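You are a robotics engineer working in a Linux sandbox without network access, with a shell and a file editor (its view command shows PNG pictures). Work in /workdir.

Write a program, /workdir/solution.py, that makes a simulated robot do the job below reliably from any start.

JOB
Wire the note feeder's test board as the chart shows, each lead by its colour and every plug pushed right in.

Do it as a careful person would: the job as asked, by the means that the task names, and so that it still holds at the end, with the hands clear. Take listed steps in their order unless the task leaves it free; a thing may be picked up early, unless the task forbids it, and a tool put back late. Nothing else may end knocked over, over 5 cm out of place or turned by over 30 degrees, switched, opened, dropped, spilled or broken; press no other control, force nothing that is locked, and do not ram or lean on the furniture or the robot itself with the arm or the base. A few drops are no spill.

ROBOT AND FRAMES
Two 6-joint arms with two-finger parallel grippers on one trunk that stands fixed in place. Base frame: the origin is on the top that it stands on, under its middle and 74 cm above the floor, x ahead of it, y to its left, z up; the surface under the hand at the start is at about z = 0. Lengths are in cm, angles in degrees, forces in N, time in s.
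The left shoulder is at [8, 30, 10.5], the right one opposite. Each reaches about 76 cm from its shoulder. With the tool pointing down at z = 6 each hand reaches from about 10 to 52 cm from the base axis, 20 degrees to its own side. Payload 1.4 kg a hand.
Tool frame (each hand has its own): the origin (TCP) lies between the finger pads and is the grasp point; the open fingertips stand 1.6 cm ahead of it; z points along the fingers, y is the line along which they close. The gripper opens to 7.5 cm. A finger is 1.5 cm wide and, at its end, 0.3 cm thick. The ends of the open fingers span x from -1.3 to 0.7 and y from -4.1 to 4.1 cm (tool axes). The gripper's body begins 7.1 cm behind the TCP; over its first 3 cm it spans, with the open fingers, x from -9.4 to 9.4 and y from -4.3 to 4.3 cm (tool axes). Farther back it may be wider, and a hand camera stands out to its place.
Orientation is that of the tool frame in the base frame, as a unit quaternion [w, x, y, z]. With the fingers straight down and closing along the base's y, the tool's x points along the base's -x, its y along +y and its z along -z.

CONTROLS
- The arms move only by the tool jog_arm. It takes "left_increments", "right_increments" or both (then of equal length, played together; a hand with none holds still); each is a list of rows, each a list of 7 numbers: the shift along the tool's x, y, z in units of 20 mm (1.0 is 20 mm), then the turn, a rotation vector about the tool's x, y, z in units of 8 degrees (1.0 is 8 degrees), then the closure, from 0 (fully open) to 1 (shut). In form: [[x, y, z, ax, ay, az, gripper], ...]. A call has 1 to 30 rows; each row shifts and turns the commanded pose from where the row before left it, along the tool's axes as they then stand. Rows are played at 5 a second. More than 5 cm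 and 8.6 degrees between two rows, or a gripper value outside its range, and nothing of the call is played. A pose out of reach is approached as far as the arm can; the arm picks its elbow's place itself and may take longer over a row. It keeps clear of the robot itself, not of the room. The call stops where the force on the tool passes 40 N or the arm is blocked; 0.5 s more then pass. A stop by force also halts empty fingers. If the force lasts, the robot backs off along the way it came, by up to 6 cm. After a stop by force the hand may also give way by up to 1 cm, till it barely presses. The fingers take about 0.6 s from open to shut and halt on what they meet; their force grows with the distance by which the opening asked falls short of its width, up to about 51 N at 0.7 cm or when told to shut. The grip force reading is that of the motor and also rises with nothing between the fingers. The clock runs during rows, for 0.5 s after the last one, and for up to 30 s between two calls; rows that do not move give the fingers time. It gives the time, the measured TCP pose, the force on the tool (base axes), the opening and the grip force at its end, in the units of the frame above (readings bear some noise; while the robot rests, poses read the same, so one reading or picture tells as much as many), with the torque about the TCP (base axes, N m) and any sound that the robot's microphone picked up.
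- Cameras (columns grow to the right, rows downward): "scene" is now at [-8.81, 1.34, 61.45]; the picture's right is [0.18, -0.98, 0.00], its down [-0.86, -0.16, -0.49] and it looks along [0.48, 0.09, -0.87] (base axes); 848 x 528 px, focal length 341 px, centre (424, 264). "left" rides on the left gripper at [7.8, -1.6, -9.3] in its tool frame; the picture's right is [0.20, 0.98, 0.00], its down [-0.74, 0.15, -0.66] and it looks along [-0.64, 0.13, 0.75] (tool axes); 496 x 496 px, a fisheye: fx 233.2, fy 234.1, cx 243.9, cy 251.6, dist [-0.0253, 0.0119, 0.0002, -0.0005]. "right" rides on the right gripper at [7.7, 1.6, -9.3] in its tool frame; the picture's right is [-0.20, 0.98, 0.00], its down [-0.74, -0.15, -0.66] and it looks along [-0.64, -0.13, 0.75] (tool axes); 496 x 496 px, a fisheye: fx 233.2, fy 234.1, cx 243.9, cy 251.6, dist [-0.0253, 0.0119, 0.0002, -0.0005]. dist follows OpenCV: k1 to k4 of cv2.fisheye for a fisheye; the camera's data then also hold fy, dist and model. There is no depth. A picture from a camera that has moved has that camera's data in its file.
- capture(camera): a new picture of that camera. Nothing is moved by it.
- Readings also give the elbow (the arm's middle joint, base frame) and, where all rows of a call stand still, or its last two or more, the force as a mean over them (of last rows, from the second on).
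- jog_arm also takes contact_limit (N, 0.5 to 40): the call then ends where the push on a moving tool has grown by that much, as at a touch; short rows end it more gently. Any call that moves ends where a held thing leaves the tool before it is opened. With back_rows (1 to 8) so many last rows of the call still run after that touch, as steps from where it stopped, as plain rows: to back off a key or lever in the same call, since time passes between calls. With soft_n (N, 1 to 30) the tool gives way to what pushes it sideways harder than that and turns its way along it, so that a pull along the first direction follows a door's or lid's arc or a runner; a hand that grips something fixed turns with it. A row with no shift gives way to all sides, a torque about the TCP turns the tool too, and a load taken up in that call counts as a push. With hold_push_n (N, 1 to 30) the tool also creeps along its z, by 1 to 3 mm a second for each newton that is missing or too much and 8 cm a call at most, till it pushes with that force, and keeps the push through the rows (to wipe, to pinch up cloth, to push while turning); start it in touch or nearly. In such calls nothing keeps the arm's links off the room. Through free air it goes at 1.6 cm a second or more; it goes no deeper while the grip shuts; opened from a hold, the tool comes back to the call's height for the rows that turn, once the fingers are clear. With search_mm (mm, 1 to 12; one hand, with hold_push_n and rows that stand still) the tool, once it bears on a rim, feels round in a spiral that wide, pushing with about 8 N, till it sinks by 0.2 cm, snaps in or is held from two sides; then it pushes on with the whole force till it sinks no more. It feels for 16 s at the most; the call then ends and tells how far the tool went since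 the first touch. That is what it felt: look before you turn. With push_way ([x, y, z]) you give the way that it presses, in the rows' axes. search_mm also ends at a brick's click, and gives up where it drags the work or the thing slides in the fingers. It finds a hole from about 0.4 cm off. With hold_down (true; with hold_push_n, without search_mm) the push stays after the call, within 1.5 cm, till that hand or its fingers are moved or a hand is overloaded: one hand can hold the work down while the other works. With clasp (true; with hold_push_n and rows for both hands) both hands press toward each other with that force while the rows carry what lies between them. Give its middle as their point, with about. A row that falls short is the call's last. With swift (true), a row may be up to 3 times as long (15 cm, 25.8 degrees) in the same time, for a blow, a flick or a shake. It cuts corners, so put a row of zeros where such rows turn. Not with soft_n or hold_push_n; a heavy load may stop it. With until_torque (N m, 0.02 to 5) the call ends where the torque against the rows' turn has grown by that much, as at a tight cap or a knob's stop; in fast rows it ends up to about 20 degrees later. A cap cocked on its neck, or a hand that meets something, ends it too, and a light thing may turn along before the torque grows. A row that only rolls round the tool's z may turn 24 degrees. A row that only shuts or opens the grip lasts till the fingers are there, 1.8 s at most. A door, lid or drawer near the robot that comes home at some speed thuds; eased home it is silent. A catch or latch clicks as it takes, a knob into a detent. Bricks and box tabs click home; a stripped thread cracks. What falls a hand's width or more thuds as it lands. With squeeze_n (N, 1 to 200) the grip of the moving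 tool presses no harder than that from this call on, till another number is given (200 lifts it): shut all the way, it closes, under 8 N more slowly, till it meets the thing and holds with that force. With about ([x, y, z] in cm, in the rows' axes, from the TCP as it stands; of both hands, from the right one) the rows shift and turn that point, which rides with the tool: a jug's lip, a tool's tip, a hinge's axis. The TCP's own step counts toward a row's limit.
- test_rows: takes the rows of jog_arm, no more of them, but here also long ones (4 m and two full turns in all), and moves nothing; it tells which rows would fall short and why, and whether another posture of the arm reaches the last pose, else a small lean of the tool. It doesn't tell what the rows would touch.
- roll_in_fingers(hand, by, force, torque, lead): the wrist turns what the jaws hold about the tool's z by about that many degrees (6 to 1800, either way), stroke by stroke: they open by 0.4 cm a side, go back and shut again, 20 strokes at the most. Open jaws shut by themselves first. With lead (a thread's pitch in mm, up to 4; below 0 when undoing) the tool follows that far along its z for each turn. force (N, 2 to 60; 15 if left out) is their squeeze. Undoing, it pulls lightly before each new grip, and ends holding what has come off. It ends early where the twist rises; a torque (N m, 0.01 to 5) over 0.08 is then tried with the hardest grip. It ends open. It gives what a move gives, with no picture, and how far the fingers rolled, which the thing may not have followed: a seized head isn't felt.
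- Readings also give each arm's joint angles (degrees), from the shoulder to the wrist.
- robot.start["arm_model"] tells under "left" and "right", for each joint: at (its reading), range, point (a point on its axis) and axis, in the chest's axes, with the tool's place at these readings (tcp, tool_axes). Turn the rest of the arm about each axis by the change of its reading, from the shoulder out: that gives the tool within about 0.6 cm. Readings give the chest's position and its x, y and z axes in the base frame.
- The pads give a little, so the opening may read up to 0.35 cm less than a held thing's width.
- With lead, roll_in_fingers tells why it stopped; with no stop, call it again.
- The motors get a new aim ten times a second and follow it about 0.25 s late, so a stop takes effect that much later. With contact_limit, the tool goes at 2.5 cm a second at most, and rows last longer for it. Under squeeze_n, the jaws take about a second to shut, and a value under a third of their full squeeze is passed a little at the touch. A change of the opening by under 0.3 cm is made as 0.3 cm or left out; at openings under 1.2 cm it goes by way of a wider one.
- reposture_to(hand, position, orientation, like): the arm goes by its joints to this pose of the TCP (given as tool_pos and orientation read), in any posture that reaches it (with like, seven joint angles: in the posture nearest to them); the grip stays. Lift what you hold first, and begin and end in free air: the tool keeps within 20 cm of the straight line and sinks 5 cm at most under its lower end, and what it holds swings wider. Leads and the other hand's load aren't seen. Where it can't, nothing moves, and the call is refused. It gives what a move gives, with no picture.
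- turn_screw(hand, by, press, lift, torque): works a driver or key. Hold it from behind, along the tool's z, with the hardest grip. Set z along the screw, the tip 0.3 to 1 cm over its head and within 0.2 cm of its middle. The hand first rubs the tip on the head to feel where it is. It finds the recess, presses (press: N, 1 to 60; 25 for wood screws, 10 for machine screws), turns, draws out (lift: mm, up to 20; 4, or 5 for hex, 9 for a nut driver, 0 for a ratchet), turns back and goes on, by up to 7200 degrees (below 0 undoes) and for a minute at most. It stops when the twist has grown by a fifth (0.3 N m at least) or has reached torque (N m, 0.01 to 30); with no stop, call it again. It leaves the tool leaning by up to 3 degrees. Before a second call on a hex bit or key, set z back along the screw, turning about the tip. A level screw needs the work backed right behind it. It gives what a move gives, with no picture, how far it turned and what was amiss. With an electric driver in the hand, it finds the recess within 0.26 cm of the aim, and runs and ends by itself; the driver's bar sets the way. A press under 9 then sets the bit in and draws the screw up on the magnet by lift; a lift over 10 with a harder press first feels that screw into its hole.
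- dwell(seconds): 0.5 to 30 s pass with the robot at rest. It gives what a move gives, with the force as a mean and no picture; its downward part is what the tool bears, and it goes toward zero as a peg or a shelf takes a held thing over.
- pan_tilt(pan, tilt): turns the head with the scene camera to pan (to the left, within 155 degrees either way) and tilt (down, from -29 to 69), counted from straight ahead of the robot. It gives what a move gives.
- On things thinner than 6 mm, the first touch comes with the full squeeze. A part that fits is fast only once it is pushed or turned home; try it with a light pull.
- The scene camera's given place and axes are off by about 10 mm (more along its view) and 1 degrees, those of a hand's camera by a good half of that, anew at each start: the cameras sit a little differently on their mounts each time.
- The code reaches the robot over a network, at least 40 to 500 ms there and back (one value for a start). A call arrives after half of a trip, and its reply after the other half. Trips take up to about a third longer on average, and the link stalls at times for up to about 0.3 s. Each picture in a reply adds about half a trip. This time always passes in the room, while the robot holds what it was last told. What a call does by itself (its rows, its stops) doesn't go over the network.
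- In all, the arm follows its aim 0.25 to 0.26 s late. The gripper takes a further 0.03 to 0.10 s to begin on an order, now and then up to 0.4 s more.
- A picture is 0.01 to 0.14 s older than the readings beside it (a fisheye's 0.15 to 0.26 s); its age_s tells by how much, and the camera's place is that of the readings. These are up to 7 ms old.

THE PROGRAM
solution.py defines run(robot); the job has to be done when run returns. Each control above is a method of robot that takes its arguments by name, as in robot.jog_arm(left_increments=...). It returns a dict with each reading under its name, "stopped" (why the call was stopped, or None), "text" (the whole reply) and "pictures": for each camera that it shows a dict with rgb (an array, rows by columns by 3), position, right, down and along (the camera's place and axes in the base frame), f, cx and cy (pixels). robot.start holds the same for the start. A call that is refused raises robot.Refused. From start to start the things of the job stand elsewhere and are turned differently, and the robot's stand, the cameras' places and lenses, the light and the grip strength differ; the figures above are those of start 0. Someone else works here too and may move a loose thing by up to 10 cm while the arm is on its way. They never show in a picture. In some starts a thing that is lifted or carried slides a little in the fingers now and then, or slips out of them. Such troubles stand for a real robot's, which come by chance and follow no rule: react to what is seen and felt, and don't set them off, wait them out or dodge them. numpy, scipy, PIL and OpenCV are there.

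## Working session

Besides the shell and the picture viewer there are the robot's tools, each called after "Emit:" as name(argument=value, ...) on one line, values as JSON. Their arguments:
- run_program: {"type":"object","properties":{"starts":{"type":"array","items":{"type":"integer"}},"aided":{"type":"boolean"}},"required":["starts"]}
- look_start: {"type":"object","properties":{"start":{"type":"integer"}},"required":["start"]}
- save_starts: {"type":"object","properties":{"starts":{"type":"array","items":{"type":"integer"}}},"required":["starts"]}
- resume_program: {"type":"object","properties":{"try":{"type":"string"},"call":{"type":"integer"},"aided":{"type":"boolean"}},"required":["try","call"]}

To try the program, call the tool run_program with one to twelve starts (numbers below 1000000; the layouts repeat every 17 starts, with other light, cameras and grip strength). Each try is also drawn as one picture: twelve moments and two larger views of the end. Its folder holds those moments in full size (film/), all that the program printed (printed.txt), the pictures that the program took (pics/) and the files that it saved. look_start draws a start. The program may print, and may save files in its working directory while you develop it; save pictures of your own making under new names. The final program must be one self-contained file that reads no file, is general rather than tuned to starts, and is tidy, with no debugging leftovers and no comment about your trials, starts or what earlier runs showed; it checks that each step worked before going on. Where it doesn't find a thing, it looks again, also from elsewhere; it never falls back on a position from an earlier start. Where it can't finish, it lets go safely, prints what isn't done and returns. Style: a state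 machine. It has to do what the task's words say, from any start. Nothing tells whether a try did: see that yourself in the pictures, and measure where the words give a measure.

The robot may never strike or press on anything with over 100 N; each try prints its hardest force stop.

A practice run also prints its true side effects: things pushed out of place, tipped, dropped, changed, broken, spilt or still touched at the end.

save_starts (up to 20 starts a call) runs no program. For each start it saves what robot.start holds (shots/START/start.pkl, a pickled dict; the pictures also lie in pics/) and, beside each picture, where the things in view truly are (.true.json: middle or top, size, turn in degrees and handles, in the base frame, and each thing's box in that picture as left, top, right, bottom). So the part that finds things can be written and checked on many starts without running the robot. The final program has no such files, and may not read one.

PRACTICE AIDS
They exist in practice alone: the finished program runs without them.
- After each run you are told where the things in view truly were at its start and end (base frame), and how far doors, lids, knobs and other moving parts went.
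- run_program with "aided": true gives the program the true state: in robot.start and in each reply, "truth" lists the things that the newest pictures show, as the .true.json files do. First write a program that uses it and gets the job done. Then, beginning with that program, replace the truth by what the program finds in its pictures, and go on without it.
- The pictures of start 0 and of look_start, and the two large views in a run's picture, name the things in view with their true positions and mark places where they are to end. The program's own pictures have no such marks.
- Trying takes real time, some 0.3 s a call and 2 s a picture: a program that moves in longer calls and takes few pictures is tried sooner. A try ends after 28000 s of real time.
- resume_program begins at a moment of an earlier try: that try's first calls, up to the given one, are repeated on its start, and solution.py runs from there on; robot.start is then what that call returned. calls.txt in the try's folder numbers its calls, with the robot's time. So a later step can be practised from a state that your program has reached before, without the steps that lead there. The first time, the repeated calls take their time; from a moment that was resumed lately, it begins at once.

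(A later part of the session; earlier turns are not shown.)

```bash
cd /workdir; ls; wc -l src/*.py dev/*.py; cat src/a_head.py src/b_arm.py
```

```text
dev
pics
runs
shots
solution.py
src
start0
    74 src/a_head.py
   265 src/b_arm.py
   120 src/c_view.py
   175 src/d_board.py
    91 src/e_room.py
   164 src/f_plug.py
   477 src/g_job.py
    13 dev/b1.py
    63 dev/b2.py
    26 dev/b3.py
    19 dev/cal.py
    43 dev/cal2.py
    35 dev/cam.py
    12 dev/chk.py
    31 dev/e1.py
    21 dev/e10.py
    24 dev/e11.py
    28 dev/e12.py
    36 dev/e13.py
    25 dev/e14.py
    18 dev/e2.py
    24 dev/e3.py
    25 dev/e4.py
    22 dev/e5.py
    24 dev/e6.py
    26 dev/e7.py
    27 dev/e8.py
    18 dev/e9.py
    15 dev/f1.py
    14 dev/f2.py
    23 dev/f3.py
    50 dev/g1.py
    47 dev/g2.py
    75 dev/harness.py
    25 dev/kin1.py
    23 dev/kin2.py
   127 dev/lib0.py
     7 dev/model2.py
    14 dev/mont.py
    40 dev/off.py
    21 dev/show.py
    11 dev/t0.py
    26 dev/t1.py
    22 dev/t10.py
     7 dev/t11.py
    14 dev/t12.py
    23 dev/t2.py
    19 dev/t3.py
    34 dev/t4.py
    12 dev/t5.py
    22 dev/t6.py
     8 dev/t7.py
    10 dev/t8.py
     9 dev/t9.py
  2624 total
"""Wire the note feeder's test board as its chart shows.

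The left hand picks each plug up from above.  The right hand then holds it by the pin while the
left hand takes it again from behind, and the left hand pushes it into its socket.  Both hand
cameras are first calibrated on the board's sockets.

Lengths are in cm and forces in N.  Angles are in degrees, joint vectors in radians.  World poses
are those of the base frame, with the table top at z = 0.
"""
import functools
import itertools
import math

import cv2
import numpy as np
from scipy import ndimage
from scipy.optimize import least_squares, minimize
from scipy.spatial import cKDTree
from scipy.spatial.transform import Rotation

UP = np.array([0.0, 0.0, 1.0])


class Setback(Exception):
    """A step did not work; the message says what was seen or felt."""


# ---------------------------------------------------------------------------------- geometry

def unit(v):
    v = np.asarray(v, float)
    return v / np.linalg.norm(v, axis=-1, keepdims=True)


def cosd(angle):
    return math.cos(math.radians(angle))


def sind(angle):
    return math.sin(math.radians(angle))


def heading(yaw, rise=0.0):
    """Unit vector with this compass angle and this rise over the level."""
    return np.array([cosd(yaw) * cosd(rise), sind(yaw) * cosd(rise), sind(rise)])


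def yaw_of(v):
    return math.degrees(math.atan2(v[1], v[0]))


def turn(rotvec):
    return cv2.Rodrigues(np.asarray(rotvec, float))[0]


def rotvec(R):
    return Rotation.from_matrix(R).as_rotvec()


def frame(z, x):
    """Axes with this z, and x as near to the given one as can be."""
    z = unit(z)
    x = unit(x - np.dot(x, z) * z)
    return np.column_stack([x, np.cross(z, x), z])


def at_height(point, z):
    return np.array([point[0], point[1], z])


def ramp(value, low, high):
    return np.clip((value - low) / (high - low), 0.0, 1.0)


# -------------------------------------------------------------------------------------- arms

JOINTS = [0, 1, 3, 4, 5, 6]                       # the readings list one joint that never moves
JOINT_STIFFNESS = np.array([80.0, 80, 80, 10, 10, 10])          # N m per radian
JOINT_FRICTION = np.radians([0.3, 0.5, 0.5, 0.6, 0.5, 0.5])     # how far a motor trails its command
JOINT_PLAY = np.radians([0.15, 0.04, 0.04, 0.05, 0.07, 0.06])   # how far a link trails its motor
JOINT_SAG = np.array([0, 0.6, 0.2, 0.6, 0.7, 0.2])              # degrees with the hand's weight ...
SAG_LEVER = np.array([1, 40, 40, 15, 10, 4])                    # ... this far from the joint
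HAND_MASS_CENTRE = np.array([-4.0, 0, -12])
FULL_OPENING = 7.5
FINGER_APEX = np.array([0.57, 0.0, 1.55])         # the corner of a tip that its camera sees foremost ...
APEX_INSET = 0.17                                 # ... lies this far behind the pad


@functools.lru_cache
def hand_points(opening):
    """Points of the tool frame that outline fingers, gripper body, wrist and camera."""
    y = opening / 2
    flare = min(y + 2.5, 4.3)
    lines = [[(0.6, y + 0.3, 1.6), (1, y + 0.9, -1.8), (1.3, y + 2.8, -5.5), (0.5, 4.3, -7.1), (0, 4, -19)],
             [(-0.6, y + 0.3, 1.6), (-4, y + 1.5, -2.8), (-8.3, flare, -4.5), (-9.4, 4.3, -7.1), (-8, 4, -19)],
             [(0, y, 1.6), (-4, y, -2.8), (-8.3, min(y, 1), -4.5), (-9.4, 1, -7.1)],
             [(-4, y + 1.5, -2.8), (-4.5, 4.6, -6), (-4.5, 4.6, -19)],
             [(0.5, 1, -9), (6.4, 1, -8), (9.2, 1, -8), (9.2, 1, -10.8)],
             [(6.4, 2.8, -8), (9.2, 2.8, -8), (9.2, 2.8, -10.8)]]
    side = np.vstack([np.linspace(a, b, 2 + int(math.dist(a, b) / 1.5))
                      for line in lines for a, b in zip(line, line[1:])])
    return np.vstack([side, side * (1, -1, 1)])


def box(xs, ys, zs):
    return np.array(list(itertools.product(xs, ys, zs)), float)


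def gripper_solids(opening):
    """The two fingers and the gripper's body as convex solids in the tool frame."""
    tip, waist, root = box((-0.55, 0.6), (0, 0.3), [1.55]), box((-3, 0.9), (0, 1.0), [-1.8]), box((-6, 1.2), (0, 2.8), [-5.6])
    return [(np.vstack(part) + (0, opening / 2, 0)) * (1, side, 1) for part in ((tip, waist), (waist, root))
            for side in (1, -1)] + [box((-9.4, 1.0), (-4.6, 4.6), (-5.6, -20))]


class Chain:
    """One arm's kinematics as its motors report them."""

    def __init__(self, model, chest, chest_axes):
        axes = np.array(chest_axes).T
        self.home = np.radians(model["at"])[JOINTS]
        self.range = np.radians(model["range"])[JOINTS]
        self.points = np.array(model["point"])[JOINTS] @ axes.T + chest
        self.axes = unit(np.array(model["axis"])[JOINTS] @ axes.T)
        self.cross = np.cross(np.eye(3), self.axes[:, None])
        self.tcp = axes @ model["tcp"] + chest
        self.tool = Rotation.from_matrix(axes @ np.array(model["tool_axes"]).T).as_matrix()

    def links(self, q):
        """Tool position and axes, joint places and axes, for one joint vector or a stack of them."""
        angles = (q - self.home)[..., None, None]
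        turns = np.eye(3) + np.sin(angles) * self.cross + (1 - np.cos(angles)) * (self.cross @ self.cross)
        R, t, points, axes = np.broadcast_to(np.eye(3), (*q.shape[:-1], 3, 3)), np.zeros(3), [], []
        for i, (point, axis) in enumerate(zip(self.points, self.axes)):
            points.append(R @ point + t)
            axes.append(R @ axis)
            R = R @ turns[..., i, :, :]
            t = points[-1] - R @ point
        return R @ self.tcp + t, R @ self.tool, np.stack(points, -2), np.stack(axes, -2)

    def forward(self, q):
        return self.links(q)[:2]

    def levers(self, q, point, force):
        """Torque on each joint of a force at this point of the tool frame."""
        p, R, points, axes = self.links(q)
        return (axes * np.cross((p + R @ point)[..., None, :] - points, force)).sum(-1)

    def inverse(self, p, R, q):
        """The joint angles near q that give this pose, or None."""
        weight = np.array([1, 1, 1, 15, 15, 15.0])
        for _ in range(30):
            here, tool, points, axes = self.links(q)
            error = weight * np.r_[p - here, cv2.Rodrigues(R @ tool.T)[0].ravel()]
            if np.linalg.norm(error) < 0.005:
                return q
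            J = weight[:, None] * np.vstack([np.cross(axes, here - points).T, axes.T])
            step = J.T @ np.linalg.solve(J @ J.T + 0.3 * np.eye(6), error)
            q = q + step * min(1.0, 0.5 / np.abs(step).max())
        return None

    def margin(self, q):
        """Degrees to the nearest joint limit."""
        return np.degrees(np.minimum(q - self.range[:, 0], self.range[:, 1] - q).min(-1))


class Arm:
    """One arm: its readings, its calibration and the commands sent to it."""

    # Calibration vector: camera shift and turn, joint offsets, shift and turn of the base, sag.
    SPREAD = np.array([0.7] * 3 + [1.0] * 3 + [1.5] * 6 + [0.7, 0.7, 0.3] + [0.3] * 3 + [0.3] * 5)

    def __init__(self, robot, name):
        start = robot.start
        self.robot, self.name = robot, name
        self.chain = Chain(start["arm_model"][name], start["chest position"], start["chest axes"])
        self.base = at_height(self.chain.points[0], 0.0)
        self.errors = np.zeros(len(self.SPREAD))
        self.q = self.chain.home
        self.read(start)
        self.aim = self.reading
        self.opening = FULL_OPENING
        self.load = None                          # the plug that the hand holds, in the tool frame
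        p, R = self.chain.forward(self.reading)
        camera = View(start["pictures"][name])
        self.mount = R.T @ (camera.p - p), R.T @ camera.R

    def read(self, reply):
        w, x, y, z = reply[self.name + "_orientation"]
        coarse = np.radians(reply[self.name + "_joint angles"])[JOINTS]
        fine = self.chain.inverse(np.array(reply[self.name + "_tool_pos"]),
                                  Rotation.from_quat([x, y, z, w]).as_matrix(), coarse)
        self.track(coarse if fine is None else fine)
        self.width = reply[self.name + "_width"]
        self.force = np.array(reply[self.name + "_force"])

    def track(self, reading):
        """The links follow their motors once the play is taken up."""
        self.reading, self.q = reading, np.clip(self.q, reading - JOINT_PLAY, reading + JOINT_PLAY)

    def bends(self, q):
        """How far the joints truly stand from q: their offsets and their sag under the hand's weight."""
        sag = (JOINT_SAG + np.r_[0, self.errors[18:]]) / SAG_LEVER
        return np.radians(self.errors[6:12] + sag * self.chain.levers(q, HAND_MASS_CENTRE, -UP))

    def base_pose(self):
        R = turn(np.radians(self.errors[15:18]))
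        return self.base + self.errors[12:15] - R @ self.base, R

    def pose(self, q=None):
        """Where the tool truly is at these joint readings (by default the present ones)."""
        q = self.q if q is None else q
        p, R = self.chain.forward(q + self.bends(q))
        shift, tilt = self.base_pose()
        return p @ tilt.T + shift, tilt @ R

    def camera_pose(self, q):
        p, R = self.pose(q)
        return p + R @ (self.mount[0] + self.errors[:3]), R @ turn(np.radians(self.errors[3:6])) @ self.mount[1]

    def place(self, point):
        """A point of the tool frame in the world."""
        p, R = self.pose()
        return p + R @ point

    def outline(self, q=None, opening=None):
        """The hand's outline points in the world, for one joint vector or a stack of them."""
        p, R = self.pose(q)
        points = hand_points(self.opening if opening is None else opening)
        if self.load:
            points = np.vstack([points, self.load.tip])
        return p[..., None, :] + points @ np.swapaxes(R, -1, -2)

    def solve(self, p, R, near=None, margin=2.0):
        """Joint readings at which the tool truly has this pose, or None."""
        shift, tilt = self.base_pose()
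        p, R = tilt.T @ (p - shift), tilt.T @ R
        if near is None:
            near = self.chain.home.copy()
            bearing = math.radians(yaw_of(p - 17 * R[:, 2] - self.base))
            near[0] = bearing * self.chain.axes[0, 2]
            twist = self.chain.forward(near)[1].T @ R
            near[5] -= math.atan2(twist[1, 0] - twist[0, 1], twist[0, 0] + twist[1, 1])
        q = self.chain.inverse(p, R, near)
        if q is None:
            return None
        q = (q - self.bends(q - self.bends(q)) + math.pi) % (2 * math.pi) - math.pi
        return q if self.chain.margin(q) >= margin else None

    def need(self, p, R):
        q = self.solve(p, R, self.q, margin=0.5)
        if q is None:
            raise Setback(f"the {self.name} arm cannot reach {np.round(p, 1)}")
        return q

    def rows(self, path, speed):
        """jog_arm rows that take the commanded pose through these joint vectors."""
        rows, last = [], self.aim
        for goal in path:
            count = 1
            while True:
                poses = [self.chain.forward(last + (goal - last) * i / count) for i in range(count + 1)]
                steps = np.array([[*(Ra.T @ (b - a) / 2), *(np.degrees(rotvec(Ra.T @ Rb)) / 8)]
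                                  for (a, Ra), (b, Rb) in zip(poses, poses[1:])])
                load = max(np.linalg.norm(steps[:, :3], axis=1).max() * 10 / speed,
                           np.linalg.norm(steps[:, 3:], axis=1).max())
                if load <= 1:
                    break
                count = int(count * load) + 1
            rows += steps.tolist()
            last = goal
        return rows

    def send(self, rows, **options):
        """Play the rows; False if the arm was stopped or fell short."""
        closure = 1 - self.opening / FULL_OPENING
        for i in range(0, len(rows), 30):
            part = [[*map(float, row), float(closure)] for row in rows[i:i + 30]]
            reply = self.robot.jog_arm(**{self.name + "_increments": part}, **options)
            self.read(reply)
            if reply["stopped"] or any("out of reach" in key for key in reply):
                self.aim = self.reading
                return False
        return True

    def follow(self, path, speed=14.0, rest=1, **options):
        """Command these joint vectors in turn, at so many cm a second; False if stopped."""
        rows = self.rows(path, speed) + [[0.0] * 6] * rest
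        self.aim = path[-1]
        return self.send(rows, **options)

    def lead(self, q, start):
        """The command that brings the joints from start to q against their friction."""
        return q + (JOINT_FRICTION + JOINT_PLAY) * np.clip((q - start) / math.radians(0.25), -1, 1)

    def go(self, q, via=(), **options):
        """Move through free air to q."""
        if not self.follow([*via, self.lead(q, via[-1] if len(via) else self.q)], **options):
            raise Setback(f"the {self.name} arm was stopped on its way")

    def slide(self, p, R, speed=6.0, rest=2):
        """Move straight to this pose."""
        here = self.pose()[0]
        goal, via = self.need(p, R), []
        if math.dist(here, p) > 3:
            via = [self.need((here + p) / 2, self.pose((self.q + goal) / 2)[1])]
        self.go(goal, via, speed=speed, rest=rest)

    def settle(self, p, R, within=0.1):
        """Move straight to this pose and work off what friction leaves of the way."""
        self.slide(p, R)
        goal = self.need(p, R)
        for _ in range(3):
            if math.dist(self.pose()[0], p) < within:
                break
            short = goal - self.q
            onward = np.abs(self.aim - self.reading) > 0.4 * JOINT_FRICTION
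            onward &= np.sign(self.aim - self.reading) == np.sign(short)
            aim = np.where(onward, self.aim + short, goal + (0.85 * JOINT_FRICTION + JOINT_PLAY) * np.sign(short))
            self.follow([np.where(np.abs(short) > np.radians([0.06, 0.06, 0.08, 0.12, 0.12, 0.4]), aim, self.aim)], rest=2)
            note("      settle", np.degrees(short), np.degrees(goal - self.q), self.pose()[0] - p)  #D

    def back(self, distance):
        """Draw the hand straight back."""
        p, R = self.pose()
        self.slide(p - distance * R[:, 2], R, speed=8.0, rest=0)

    def grip(self, opening):
        self.opening = opening
        self.send([[0.0] * 6])

    def look(self):
        return View(self.robot.capture(camera=self.name)["pictures"][self.name], self)

    def solids(self):
        p, R = self.pose()
        return [p + solid @ R.T for solid in gripper_solids(self.width)]
```

```bash
cd /workdir; cat src/c_view.py src/d_board.py
```

```text
# ----------------------------------------------------------------------------------- cameras

class View:
    """A picture with its camera; a hand camera's pose comes from the arm's calibration."""

    def __init__(self, picture, arm=None):
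        self.rgb = picture["rgb"]
        self.focal = np.array([picture["f"], picture.get("fy", picture["f"])])
        self.centre = np.array([picture["cx"], picture["cy"]])
        self.dist = picture["dist"] if picture.get("model") == "fisheye" else None
        self.p = np.array(picture["position"], float)
        self.R = Rotation.from_matrix(np.column_stack([picture[k] for k in ("right", "down", "along")])).as_matrix()
        self.arm, self.cache = arm, {}
        self.tag = picture.get('tag')  #D
        if arm:
            tool = self.R @ arm.mount[1].T
            reading = arm.chain.inverse(self.p - tool @ arm.mount[0], tool, arm.reading)
            arm.track(arm.reading if reading is None else reading)
            self.q, self.width = arm.q, arm.width
            self.update()

    def update(self):
        self.p, self.R = self.arm.camera_pose(self.q)

    def bend(self, angle):
        return 1 + sum(k * angle ** (2 * i + 2) for i, k in enumerate(self.dist))

    def project(self, points):
        local = (points - self.p) @ self.R
        if self.dist is None:
            return local[..., :2] / np.maximum(local[..., 2:], 1e-3) * self.focal + self.centre
        radius = np.maximum(np.linalg.norm(local[..., :2], axis=-1, keepdims=True), 1e-9)
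        angle = np.minimum(np.arctan2(radius, local[..., 2:]), 1.5)
        return local[..., :2] / radius * angle * self.bend(angle) * self.focal + self.centre

    def ray(self, pixels):
        flat = (np.asarray(pixels, float) - self.centre) / self.focal
        if self.dist is None:
            return unit(np.concatenate([flat, np.ones_like(flat[..., :1])], -1)) @ self.R.T
        radius = np.maximum(np.linalg.norm(flat, axis=-1, keepdims=True), 1e-9)
        angle = radius
        for _ in range(5):
            angle = radius / self.bend(angle)
        return np.concatenate([flat / radius * np.sin(angle), np.cos(angle)], -1) @ self.R.T

    def hit(self, pixels, z):
        """Where the rays through these pixels meet the level z."""
        ray = self.ray(pixels)
        return self.p + ray * (z - self.p[2]) / ray[..., 2:]

    def sample(self, image, points):
        where = self.project(points).astype(np.float32)
        return cv2.remap(image, where[..., 0], where[..., 1], cv2.INTER_LINEAR)

    def level(self, image, centre, reach, step):
        """The image as seen from above on the level of centre; rows run along y, columns along x."""
        return self.sample(image, level_grid(centre, reach, step))

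    def cached(self, key, make):
        if key not in self.cache:
            self.cache[key] = make()
        return self.cache[key]

    def logs(self):
        """Log brightness of green, and the log ratios red to green and green to blue."""
        def make():
            red, green, blue = cv2.split(np.log(cv2.GaussianBlur(self.rgb.astype(np.float32), (0, 0), 0.6) + 8))
            return green, red - green, green - blue
        return self.cached("logs", make)

    def hue(self, colour):
        """For each pixel, from 0 to 1, how much it has this lead colour."""
        def make():
            level, rg, gb = self.logs()
            if colour == "red":
                return ramp(rg - 0.5 * gb, 0.15, 0.75)
            if colour == "yellow":
                return ramp(gb - np.abs(rg), 0.38, 1.1)
            if colour == "blue":
                return ramp(-rg - gb, -0.1, 0.6)
            purple = cv2.GaussianBlur(rg - gb, (0, 0), 0.7)
            return ramp(purple, -0.23, -0.08) * ramp(level, 4.85, 4.4) * ramp(np.abs(rg - 0.08), 0.3, 0.18)
        return self.cached(colour, make)

    def hidden(self, solids, border=0):
        """Mask of the pixels that these convex solids cover, widened by so many pixels."""
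        mask = np.zeros(self.rgb.shape[:2], np.uint8)
        for corners in solids:
            edges = np.array([np.linspace(a, b, 5) for a, b in itertools.combinations(corners, 2)])
            cv2.fillConvexPoly(mask, cv2.convexHull(self.project(edges.reshape(-1, 3)).round().astype(np.int32)), 1)
        return cv2.dilate(mask, np.ones((2 * border + 1, 2 * border + 1), np.uint8))

    def clear(self):
        """1 where the picture shows the room, 0 on the camera's own gripper and outside its lens."""
        def make():
            if self.arm is None:
                return np.ones(self.rgb.shape[:2], np.float32)
            p, R = self.arm.pose(self.q)
            own = self.hidden([p + solid @ R.T for solid in gripper_solids(self.width)], 1)
            rows, columns = np.indices(own.shape)
            lens = np.hypot(columns - self.centre[0], rows - self.centre[1]) < 0.495 * own.shape[1]
            return (lens & (own == 0)).astype(np.float32)
        return self.cached("clear", make)


def level_grid(centre, reach, step):
    ticks = np.arange(-round(reach / step), round(reach / step) + 1) * step
    x, y = np.meshgrid(ticks, ticks)
    return centre + np.stack([x, y, 0 * x], -1)


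def peak(scores):
    """Row and column of the highest score, to a fraction of a cell; None at the border."""
    j, i = np.unravel_index(scores.argmax(), scores.shape)
    if not (0 < j < scores.shape[0] - 1 and 0 < i < scores.shape[1] - 1):
        return None
    lines = scores[j - 1:j + 2, i], scores[j, i - 1:i + 2]
    return np.array([j, i]) + [(a - c) / min(2 * (a + c - 2 * b), -1e-9) for a, b, c in lines]


# --------------------------------------------------------------------------- board and chart

BOARD_HALF = np.array([18.0, 10.5])
BOARD_TOP = 2.7
BLOCK_HALF = np.array([5.15, 1.3])
BLOCK_TOP = 4.7
BLOCKS = [(u, v) for v in (3, -3) for u in (-9, 9)]
SOCKETS = {"BATTERY +": (-11, 3), "BATTERY -": (-7, 3), "MOTOR -": (7, 3), "MOTOR +": (11, 3),
           "SWITCH IN": (-11, -3), "SWITCH OUT": (-7, -3), "BUTTON IN": (7, -3), "BUTTON OUT": (11, -3)}
RING_RADIUS = 0.62
COLOURS = ("red", "yellow", "black", "blue")


class Board:
    """The board's pose: u runs to its right, v to its far side."""

    def __init__(self, x, y, yaw):
        self.centre, self.yaw = np.array([x, y, 0.0]), yaw
        self.axes = np.column_stack([heading(yaw), heading(yaw + 90), UP])

    def point(self, u, v, z=0.0):
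        return self.centre + self.axes @ (u, v, z)

    def local(self, points):
        return (points - self.centre) @ self.axes

    def socket(self, name):
        return self.point(*SOCKETS[name], BLOCK_TOP)

    def beyond(self, points):
        """How far points lie outside the board's outline; below 0 over the board."""
        return (np.abs(self.local(points)[..., :2]) - BOARD_HALF).max(-1)

    def beyond_blocks(self, points):
        local = self.local(points)[..., None, :2]
        return (np.abs(local - BLOCKS) - BLOCK_HALF).max(-1).min(-1)


def locate_board(view, centre, reach, yaws):
    """Match the orange top and the four white blocks; gives the best pose and a score up to 1."""
    step, half = 0.3, 23.1
    _, rg, gb = view.logs()
    warmth = np.clip(rg + gb, 0.05, 0.9)
    seen = view.level(warmth, centre, reach + 15, 1.0)[view.level(view.clear(), centre, reach + 15, 1.0) > 0.9]
    if seen.size < 100:
        return None, 0.0
    divide = seen.mean()
    for _ in range(5):
        divide = (seen[seen >= divide].mean() + seen[seen <= divide].mean()) / 2
    orange = np.clip((warmth - divide) / (0.3 * divide), -1, 1) * view.clear()
    maps = [view.level(orange, at_height(centre, z), reach + half, step) for z in (BOARD_TOP, BLOCK_TOP)]
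    grid, best = level_grid(np.zeros(3), half, step), (-1.0, None)
    for yaw in yaws:
        board = Board(0, 0, yaw)
        edge, block = board.beyond(grid), board.beyond_blocks(grid)
        score = 0
        for image, (plus, minus) in zip(maps, (((edge < 0) & (edge > -2), (edge > 0) & (edge < 2)),
                                               ((block > 0.3) & (block < 1.8), block < 0))):
            pattern = (plus / plus.sum() - minus / minus.sum()).astype(np.float32)
            score = score + cv2.matchTemplate(image, pattern, cv2.TM_CCORR) / 4
        j, i = np.unravel_index(score.argmax(), score.shape)
        if score[j, i] > best[0]:
            x, y, _ = level_grid(centre, reach, step)[j, i]
            best = float(score[j, i]), Board(x, y, yaw)
    return best[1], best[0]


def find_ring(view, where, reach):
    """The pixel of the socket ring within reach of this place, or None."""
    step, half = 0.04, 0.88
    radius = np.linalg.norm(level_grid(np.zeros(3), half, step), axis=-1)
    pattern = ramp(radius, RING_RADIUS - 0.06, RING_RADIUS + 0.06).astype(np.float32)
    green = view.level(view.rgb[..., 1].astype(np.float32), where, reach + half, step)
    scores = cv2.matchTemplate(green, pattern, cv2.TM_CCOEFF_NORMED)
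    cell = peak(scores)
    if cell is None or scores.max() < 0.75:
        return None
    point = where + step * np.r_[cell[::-1] - scores.shape[0] // 2, 0]
    return view.project(point) if view.level(view.clear(), point, half, 0.2).min() > 0.5 else None


def find_rings(view, board, reach, names=SOCKETS):
    found = {name: find_ring(view, board.socket(name), reach) for name in names}
    return {name: pixel for name, pixel in found.items() if pixel is not None}


def fingertip_points(view):
    p, R = view.arm.pose(view.q)
    return p + np.array([FINGER_APEX + (0, side * (view.width / 2 + APEX_INSET), 0) for side in (-1, 1)]) @ R.T


def find_fingertips(views):
    """Pixels of the two fingertips, which stay dark and in place while the room behind them changes."""
    bright = np.percentile([view.rgb[..., 1] for view in views], 80, axis=0).astype(np.float32)
    left, top = views[0].project(fingertip_points(views[0])).mean(0).round().astype(int) - (95, 40)
    window = cv2.resize(bright[top:top + 75, left:left + 190], None, fx=4, fy=4, interpolation=cv2.INTER_CUBIC)
    labels, _ = ndimage.label(window < (np.percentile(window[-40:], 10) + np.percentile(window, 60)) / 2)
    found, sizes = np.unique(labels[-1][labels[-1] > 0], return_counts=True)
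    if len(found) < 2:
        return None
    tips = []
    for label in found[np.argsort(sizes)[-2:]]:
        rows, columns = np.nonzero(labels == label)
        tips.append((columns[rows <= rows.min() + 5].mean(), rows.min()))
    return (np.array(sorted(tips)) - 1.5) / 4 + (left, top)


def calibrate(arm, sightings, fingertips, board, move_board):
    """Fit the arm's errors (and the board's pose) to the rings seen; gives the board and the misses in pixels."""
    count, first = len(arm.errors), sightings[0][0]

    def unpack(x):
        arm.errors = x[:count] * arm.SPREAD
        return Board(*(np.r_[board.centre[:2], board.yaw] + x[count:])) if move_board else board

    def misses(x):
        placed, out = unpack(x), []
        for view, rings in sightings:
            view.update()
            out.append(view.project(np.array([placed.socket(name) for name in rings])) - list(rings.values()))
        return np.vstack(out)

    def residuals(x):
        miss = misses(x) / 0.7
        tips = (first.project(fingertip_points(first)) - fingertips) / 0.2
        return np.r_[(miss / (1 + (miss ** 2).sum(1, keepdims=True) / 6) ** 0.3).ravel(), tips.ravel(), x[:count]]

    x = least_squares(residuals, np.r_[arm.errors / arm.SPREAD, np.zeros(3 * move_board)], max_nfev=25).x
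    return unpack(x), np.linalg.norm(misses(x), axis=1)


def fit_arm(arm, views, board, move_board):
    """Calibrate the arm from these views of the board; gives the board's pose."""
    fingertips = find_fingertips(views)
    rough = [locate_board(view, board.centre, 6, board.yaw + np.arange(-8, 9, 2))[0] for view in views]
    rings = [find_rings(view, pose, 1.5) if pose else {} for view, pose in zip(views, rough)]
    for least in (4, 2, 2):
        sightings = [(view, seen) for view, seen in zip(views, rings) if len(seen) >= least]
        if fingertips is None or len(sightings) < len(views) / 2:
            raise Setback(f"the {arm.name} camera did not show enough of the sockets and its fingertips")
        board, misses = calibrate(arm, sightings, fingertips, board, move_board)
        for view in views:
            view.update()
        rings = [find_rings(view, board, 0.5) for view in views]
    note("  calibrated", arm.name, len(sightings), len(misses), np.sqrt(np.mean(misses ** 2)), arm.errors)  #D
    if len(sightings) < 0.75 * len(views) or np.median(misses) > 1.2:
        raise Setback(f"the {arm.name} camera's views of the sockets do not agree")
    return board


def read_chart(view):
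    """The sockets of each lead's colour and the pose of the chart's foot, or None."""
    level, rg, gb = view.logs()
    discs = np.float32([[(0.502 + u / 36, 0.5 - v / 12.8) for u, v in SOCKETS.values()]])
    for warmth in np.arange(0.3, 0.75, 0.05):
        for outline in cv2.findContours(np.uint8(rg + gb > warmth), cv2.RETR_LIST, cv2.CHAIN_APPROX_SIMPLE)[0]:
            hull = cv2.convexHull(outline)
            panel = np.float32(cv2.approxPolyDP(hull, 0.02 * cv2.arcLength(hull, True), True)[:, 0])
            if len(panel) != 4 or cv2.contourArea(outline) < max(4000, 0.9 * cv2.contourArea(panel)):
                continue
            panel = panel if cv2.contourArea(panel, True) > 0 else panel[::-1]
            panel = np.roll(panel, -panel.sum(1).argmin(), 0)
            to_picture = cv2.getPerspectiveTransform(np.float32([(0, 0), (1, 0), (1, 1), (0, 1)]), panel)
            wiring = {colour: [] for colour in COLOURS}
            for name, (x, y) in zip(SOCKETS, cv2.perspectiveTransform(discs, to_picture)[0].round().astype(int)):
                shares = {colour: view.hue(colour)[y, x] for colour in COLOURS if colour != "black"}
                shares["black"] = 0.5 * (level[y, x] < np.median(level[y - 8:y + 9, x - 8:x + 9]) - 0.5)
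                if max(shares.values()) >= 0.5:
                    wiring[max(shares, key=shares.get)].append(name)
            if all(len(ends) == 2 for ends in wiring.values()):
                right, left = view.hit(panel[2:], 1.4)
                return wiring, Board(*(left + right)[:2] / 2, yaw_of(right - left))
    return None
```

```bash
cd /workdir; cat src/e_room.py src/f_plug.py
```

```text
# -------------------------------------------------------------------------- room and travel

# What stands on the board, as (u, v, half size along u, half size along v, top).
FIXTURES = ([(0, 0, *BOARD_HALF, BOARD_TOP), (-8.3, 7.7, 3, 2.2, 5), (7.8, 7.7, 4, 2.2, 6.1),
             (-8.3, -7.5, 2, 1.8, 5), (8, -7.5, 2, 2, 5)]
            + [(u, v, *BLOCK_HALF, BLOCK_TOP) for u, v in BLOCKS])
FIXTURE_COLOURS = [("blue", "black"), ("yellow", "black"), ("red", "black"), ("black",)]
SEATED_TOP = 8.4
CORD_TOP = 11.0


class Room:
    """What the hands have to keep clear of, and ways for them to travel."""

    def __init__(self, board, chart, arms):
        self.board, self.chart = board, chart
        self.posts = [(np.zeros(2), 6.0, 70.0)] + [(arm.base[:2], 7.0, 18.0) for arm in arms]
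        self.seated = {}                          # socket name: colour of the plug in it
        self.leash = None                         # (anchor, length) that the held plug's cord allows
        self.other_hand = None                    # search tree of the hand that stands still nearby
        self.random = np.random.default_rng(0)

    def fixed_clearance(self, points):
        """Distance from each point to the chart, the wall behind it and the robot's posts."""
        u, v, z = np.moveaxis(self.chart.local(points), -1, 0)
        gaps = [np.maximum(np.maximum(abs(u) - 22, 0.9 * (0.45 * z - v) - 1.5), z - 28), 17 - v]
        gaps += [np.maximum(np.linalg.norm(points[..., :2] - axis, axis=-1) - radius, z - top)
                 for axis, radius, top in self.posts]
        return np.min(gaps, 0)

    def clearance(self, points, cords=False):
        """Distance from each point to the nearest obstacle; with cords, also to the arching cords."""
        size = (2.5, 2.5, CORD_TOP) if cords else (0.6, 0.6, SEATED_TOP)
        u, v, z = np.moveaxis(self.board.local(points), -1, 0)
        gaps = [np.maximum(np.maximum(abs(u - bu) - du, abs(v - bv) - dv), z - top)
                for bu, bv, du, dv, top in FIXTURES + [(*SOCKETS[name], *size) for name in self.seated]]
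        return np.min([z, self.fixed_clearance(points), *gaps], 0)

    def slack(self, arm, q, gap):
        """Room to spare beyond gap at these joint vectors, the leash included."""
        points = arm.outline(q)
        spare = self.clearance(points, cords=True).min(-1) - gap
        if self.other_hand:
            spare = np.minimum(spare, self.other_hand.query(points, distance_upper_bound=9)[0].min(-1) - gap)
        if self.leash and arm.load:
            anchor, length = self.leash
            p, R = arm.pose(q)
            spare = np.minimum(spare, length - np.linalg.norm(p + R @ arm.load.rear - anchor, axis=-1))
        return spare

    def route(self, arm, goal, gap=2.5):
        """Joint vectors by way of which the arm gets to goal without touching anything."""
        def passable(path):
            q = np.vstack([np.linspace(a, b, 3 + int(np.abs(b - a).max() / 0.07)) for a, b in zip(path, path[1:])])
            near_end = [np.abs(q - end).max(1) / 0.1 + min(0.0, self.slack(arm, end, gap)) for end in (path[0], goal)]
            return (self.slack(arm, q, gap) >= np.minimum(0.0, np.min(near_end, 0)) - 0.3).all()

        if passable([arm.q, goal]):
            return []
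        for spread, stops in itertools.product((0.12, 0.25, 0.45), ([0.5], [0.2, 0.8])):
            along = arm.q + np.outer(stops, goal - arm.q)
            ways = along + self.random.normal(0, spread, (150, 1, 6))
            ways = ways[(arm.chain.margin(ways) > 3).all(1) & (self.slack(arm, ways, gap) > 0).all(1)]
            for way in sorted(ways, key=lambda way: np.abs(way - along).sum())[:25]:
                if passable([arm.q, *way, goal]):
                    return list(way)
        raise Setback(f"no free way for the {arm.name} arm")

    def travel(self, arm, goal, beside=None, **options):
        """Take the arm to goal, keeping clear also of the arm that stands beside it."""
        self.other_hand = beside and cKDTree(beside.outline())
        try:
            arm.go(goal, self.route(arm, goal), **options)
        finally:
            self.other_hand = None

    def viewpoints(self, arm, target, near, far):
        """Joint vectors that give the hand camera a free view of target, and the lines of sight."""
        low, high = np.radians([(-40, -40, 20, -40, 35, -112), (40, 75, 150, 84, 145, 112)])
        q = self.random.uniform(low, high, (30000, 6))
        q[:, 0] += math.radians(yaw_of(target - arm.base)) * arm.chain.axes[0, 2]
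        p, R = arm.camera_pose(q)
        sight, distance = unit(target - p), np.linalg.norm(target - p, axis=1)
        local = np.einsum("ni,nij->nj", sight, R)
        good = (near < distance) & (distance < far) & (local[:, 1] < -0.25) & (local[:, 2] > cosd(42))
        good &= sight[:, 2] < -0.55
        q, sight = q[good][:400], sight[good][:400]
        good = self.slack(arm, q, 3.0) > 0
        return q[good], sight[good]


# ------------------------------------------------------------------------------------- plugs

# Along a plug's axis, counted from the middle of its body toward the pin.
PLUG_TIP, PLUG_FACE, PLUG_SHOULDER, PLUG_REAR = 2.65, 1.25, -1.25, -2.35
PLUG_RADIUS = 0.6
CORD_LENGTH = 28.5

# Points of the silhouette: place on the axis, offset across, offset on the rim, outward way (across, along).
SILHOUETTE = np.array([(s, side * across, rim, side * (way == 0), way) for side in (1, -1) for s, across, rim, way in
                       [(s, PLUG_RADIUS, 0, 0) for s in np.linspace(-1.05, 1.05, 7)]
                       + [(-1.55, 0.41, 0, 0), (-1.85, 0.36, 0, 0), (-2.15, 0.31, 0, 0), (-2.6, 0.18, 0, 0)]
                       + [(PLUG_FACE, a, math.sqrt(PLUG_RADIUS ** 2 - a ** 2), 1) for a in (0.28, 0.36, 0.44)]])


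class Plug:
    """What is known of a plug's pose: middle of the body, way of the pin, and their covariance."""

    def __init__(self, centre, axis, shift=0.0, swing=0.0):
        self.centre, self.axis, self.doubt = np.array(centre, float), unit(axis), np.zeros((6, 6))
        self.quality = 0.0                        # how plainly its last picture showed it
        self.loosen(shift, swing)

    def at(self, place):
        return self.centre + place * self.axis

    @property
    def tip(self):
        return self.at(PLUG_TIP)

    @property
    def rear(self):
        return self.at(PLUG_REAR)

    def loosen(self, shift, swing, way=None):
        """Allow for a further shift (along way, if given) and a further swing in degrees."""
        self.doubt[:3, :3] += shift ** 2 * (np.eye(3) if way is None else np.outer(way, way))
        self.doubt[3:, 3:] += math.radians(swing) ** 2 * (np.eye(3) - np.outer(self.axis, self.axis))
        return self

    def out_of(self, p, R):
        """This pose, given in the frame p, R, as seen from outside it."""
        plug, both = Plug(p + R @ self.centre, R @ self.axis), np.kron(np.eye(2), R)
        plug.doubt = both @ self.doubt @ both.T
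        return plug

    def into(self, p, R):
        return self.out_of(-R.T @ p, R.T)

    def copy(self):
        return self.out_of(np.zeros(3), np.eye(3))

    def learn(self, place, way, point, error):
        """Take in that this place of the axis lies level with point, measured along way."""
        row = np.r_[way, place * way]
        gain = self.doubt @ row / (row @ self.doubt @ row + error ** 2)
        change = gain * (way @ (point - self.at(place)))
        self.centre, self.axis = self.centre + change[:3], unit(self.axis + change[3:])
        self.doubt = self.doubt - np.outer(gain, row @ self.doubt)
        return self

    def between_pads(self, p, R, places, error=0.03):
        """Take in that these places of the axis lie midway between the pads of a tool."""
        for place in places:
            self.learn(place, R[:, 1], p, error)
        return self


def holding(grasp, centre, axis, closing):
    """The tool pose at which a plug held as grasp has this centre and axis, the pads closing along closing."""
    R = frame(axis, closing) @ frame(grasp.axis, np.array([0.0, 1, 0])).T
    return centre - R @ grasp.centre, R


def silhouette(view, colour, poses, visible):
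    """For each pose and each point of its outline: the colour inside, the colour outside, and if it is in view."""
    centres, axes = poses[:, None, :3], unit(poses[:, None, 3:])
    sight = unit(centres - view.p)
    across = unit(np.cross(axes, sight))
    along = np.cross(sight, across)
    rim = np.cross(axes, across)
    rim *= np.sign((rim * along).sum(-1, keepdims=True))
    s, a, r, out_across, out_along = SILHOUETTE.T[..., None]
    points = centres + s * axes + a * across + r * rim
    pixels = view.project(points)
    outward = unit(view.project(points + 0.05 * (out_across * across + out_along * along)) - pixels)

    def read(image, *offsets):
        where = np.float32([pixels + offset * outward for offset in offsets])
        return np.mean([cv2.remap(image, w[..., 0], w[..., 1], cv2.INTER_LINEAR) for w in where], 0)

    hue = view.hue(colour)
    return read(hue, -1.2, -3.0), read(hue, 1.2, 3.0), read(visible, -1.5) * read(visible, 1.5)


def outline_scores(view, colour, poses, visible):
    inside, outside, seen = silhouette(view, colour, poses, visible)
    return ((inside - outside - 0.2) * seen).mean(1)


def match_plug(view, colour, guess, visible):
    """The pose near guess whose outline fits the picture best, and how well it does, from 0 to 1."""
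    random = np.random.default_rng(0)
    start = np.r_[guess.centre, guess.axis]
    prior = guess.doubt + 1e-6 * np.eye(6)
    mean, spread, penalty = start, 1.5 * prior, np.linalg.inv(prior) / 150
    for count in [1500] + [300] * 9:
        poses = random.multivariate_normal(mean, spread, count, method="eigh")
        scores = outline_scores(view, colour, poses, visible) - ((poses - start) @ penalty * (poses - start)).sum(1)
        best = poses[np.argsort(scores)[-30:]]
        mean, spread = best[-15:].mean(0), 0.75 * np.cov(best.T) + 0.25 * spread * (count < 1000)
    (inside,), (outside,), (seen,) = silhouette(view, colour, mean[None], visible)
    if seen.mean() < 0.15:
        return guess, 0.0
    halves = [seen * (SILHOUETTE[:, 1] * side > 0.25) for side in (1, -1)]
    filled = min(inside @ half / half.sum() for half in halves if half.sum() >= min(2.0, seen.sum() / 3))
    return Plug(mean[:3], mean[3:]), filled * (inside - outside) @ seen / seen.sum()


def observe(view, colour, belief, visible=None):
    """The belief improved by this picture, or None if the plug is not seen there."""
    visible = view.clear() if visible is None else visible
    seen, quality = match_plug(view, colour, belief.copy().loosen(0.08, 3), visible)
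    note("    observe", view.tag, colour, quality, seen.centre - belief.centre, np.degrees(np.cross(belief.axis, seen.axis)))  #D
    keep_fit(view, belief, seen, visible, colour)  #D
    if quality < 0.27:
        return None
    belief = belief.copy()
    for place, error_along in ((PLUG_FACE, 0.06), (PLUG_SHOULDER, 0.25)):
        sight = unit(seen.at(place) - view.p)
        across = unit(np.cross(seen.axis, sight))
        belief.learn(place, across, view.p, 0.05).learn(place, np.cross(sight, across), view.p, error_along)
    belief.quality = quality
    return belief


def spot_plugs(view, colour, room):
    """The loose plugs of this colour that lie in view, the plainest first."""
    board = room.board
    lookalikes = [fixture for fixture, tint in zip(FIXTURES[1:], FIXTURE_COLOURS) if colour in tint]
    lookalikes += [(*SOCKETS[name], 0.7, 0.7, SEATED_TOP) for name, tint in room.seated.items() if tint == colour]
    visible = view.clear() * (1 - view.hidden([board.centre + box((u - du, u + du), (v - dv, v + dv), (BOARD_TOP, top)) @ board.axes.T
                                               for u, v, du, dv, top in lookalikes]))
    hue = view.hue(colour) * visible
    thick = cv2.GaussianBlur(hue, (0, 0), 2.5) - 0.7 * cv2.GaussianBlur(hue, (0, 0), 10)
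    rows, columns = np.nonzero((thick > 0.3) & (thick == ndimage.maximum_filter(thick, 13)))
    found = []
    for i in np.argsort(-thick[rows, columns])[:14]:
        pixel = columns[i], rows[i]
        centre, sight = view.hit(pixel, BOARD_TOP + PLUG_RADIUS), view.ray(pixel)
        if board.beyond(centre) > 0:
            centre = view.hit(pixel, PLUG_RADIUS)
        if (sight[2] > -0.6 or room.fixed_clearance(np.linspace(view.p, centre, 12)).min() < -1
                or min(math.dist(centre[:2], axis) for axis, _, _ in room.posts) < 13):
            continue
        poses = np.array([[*(centre + shift * heading(yaw)), *heading(yaw)]
                          for yaw in range(0, 360, 8) for shift in np.arange(-0.8, 0.9, 0.2)])
        pose = poses[outline_scores(view, colour, poses, visible).argmax()]
        guess = Plug(pose[:3], pose[3:], 0.3, 12).learn(0.0, UP, centre, 0.2)
        plug = observe(view, colour, guess, visible)
        if plug and all(math.dist(plug.centre, other.centre) > 1.0 for other in found):
            found.append(plug)
    return sorted(found, key=lambda plug: -plug.quality)
```

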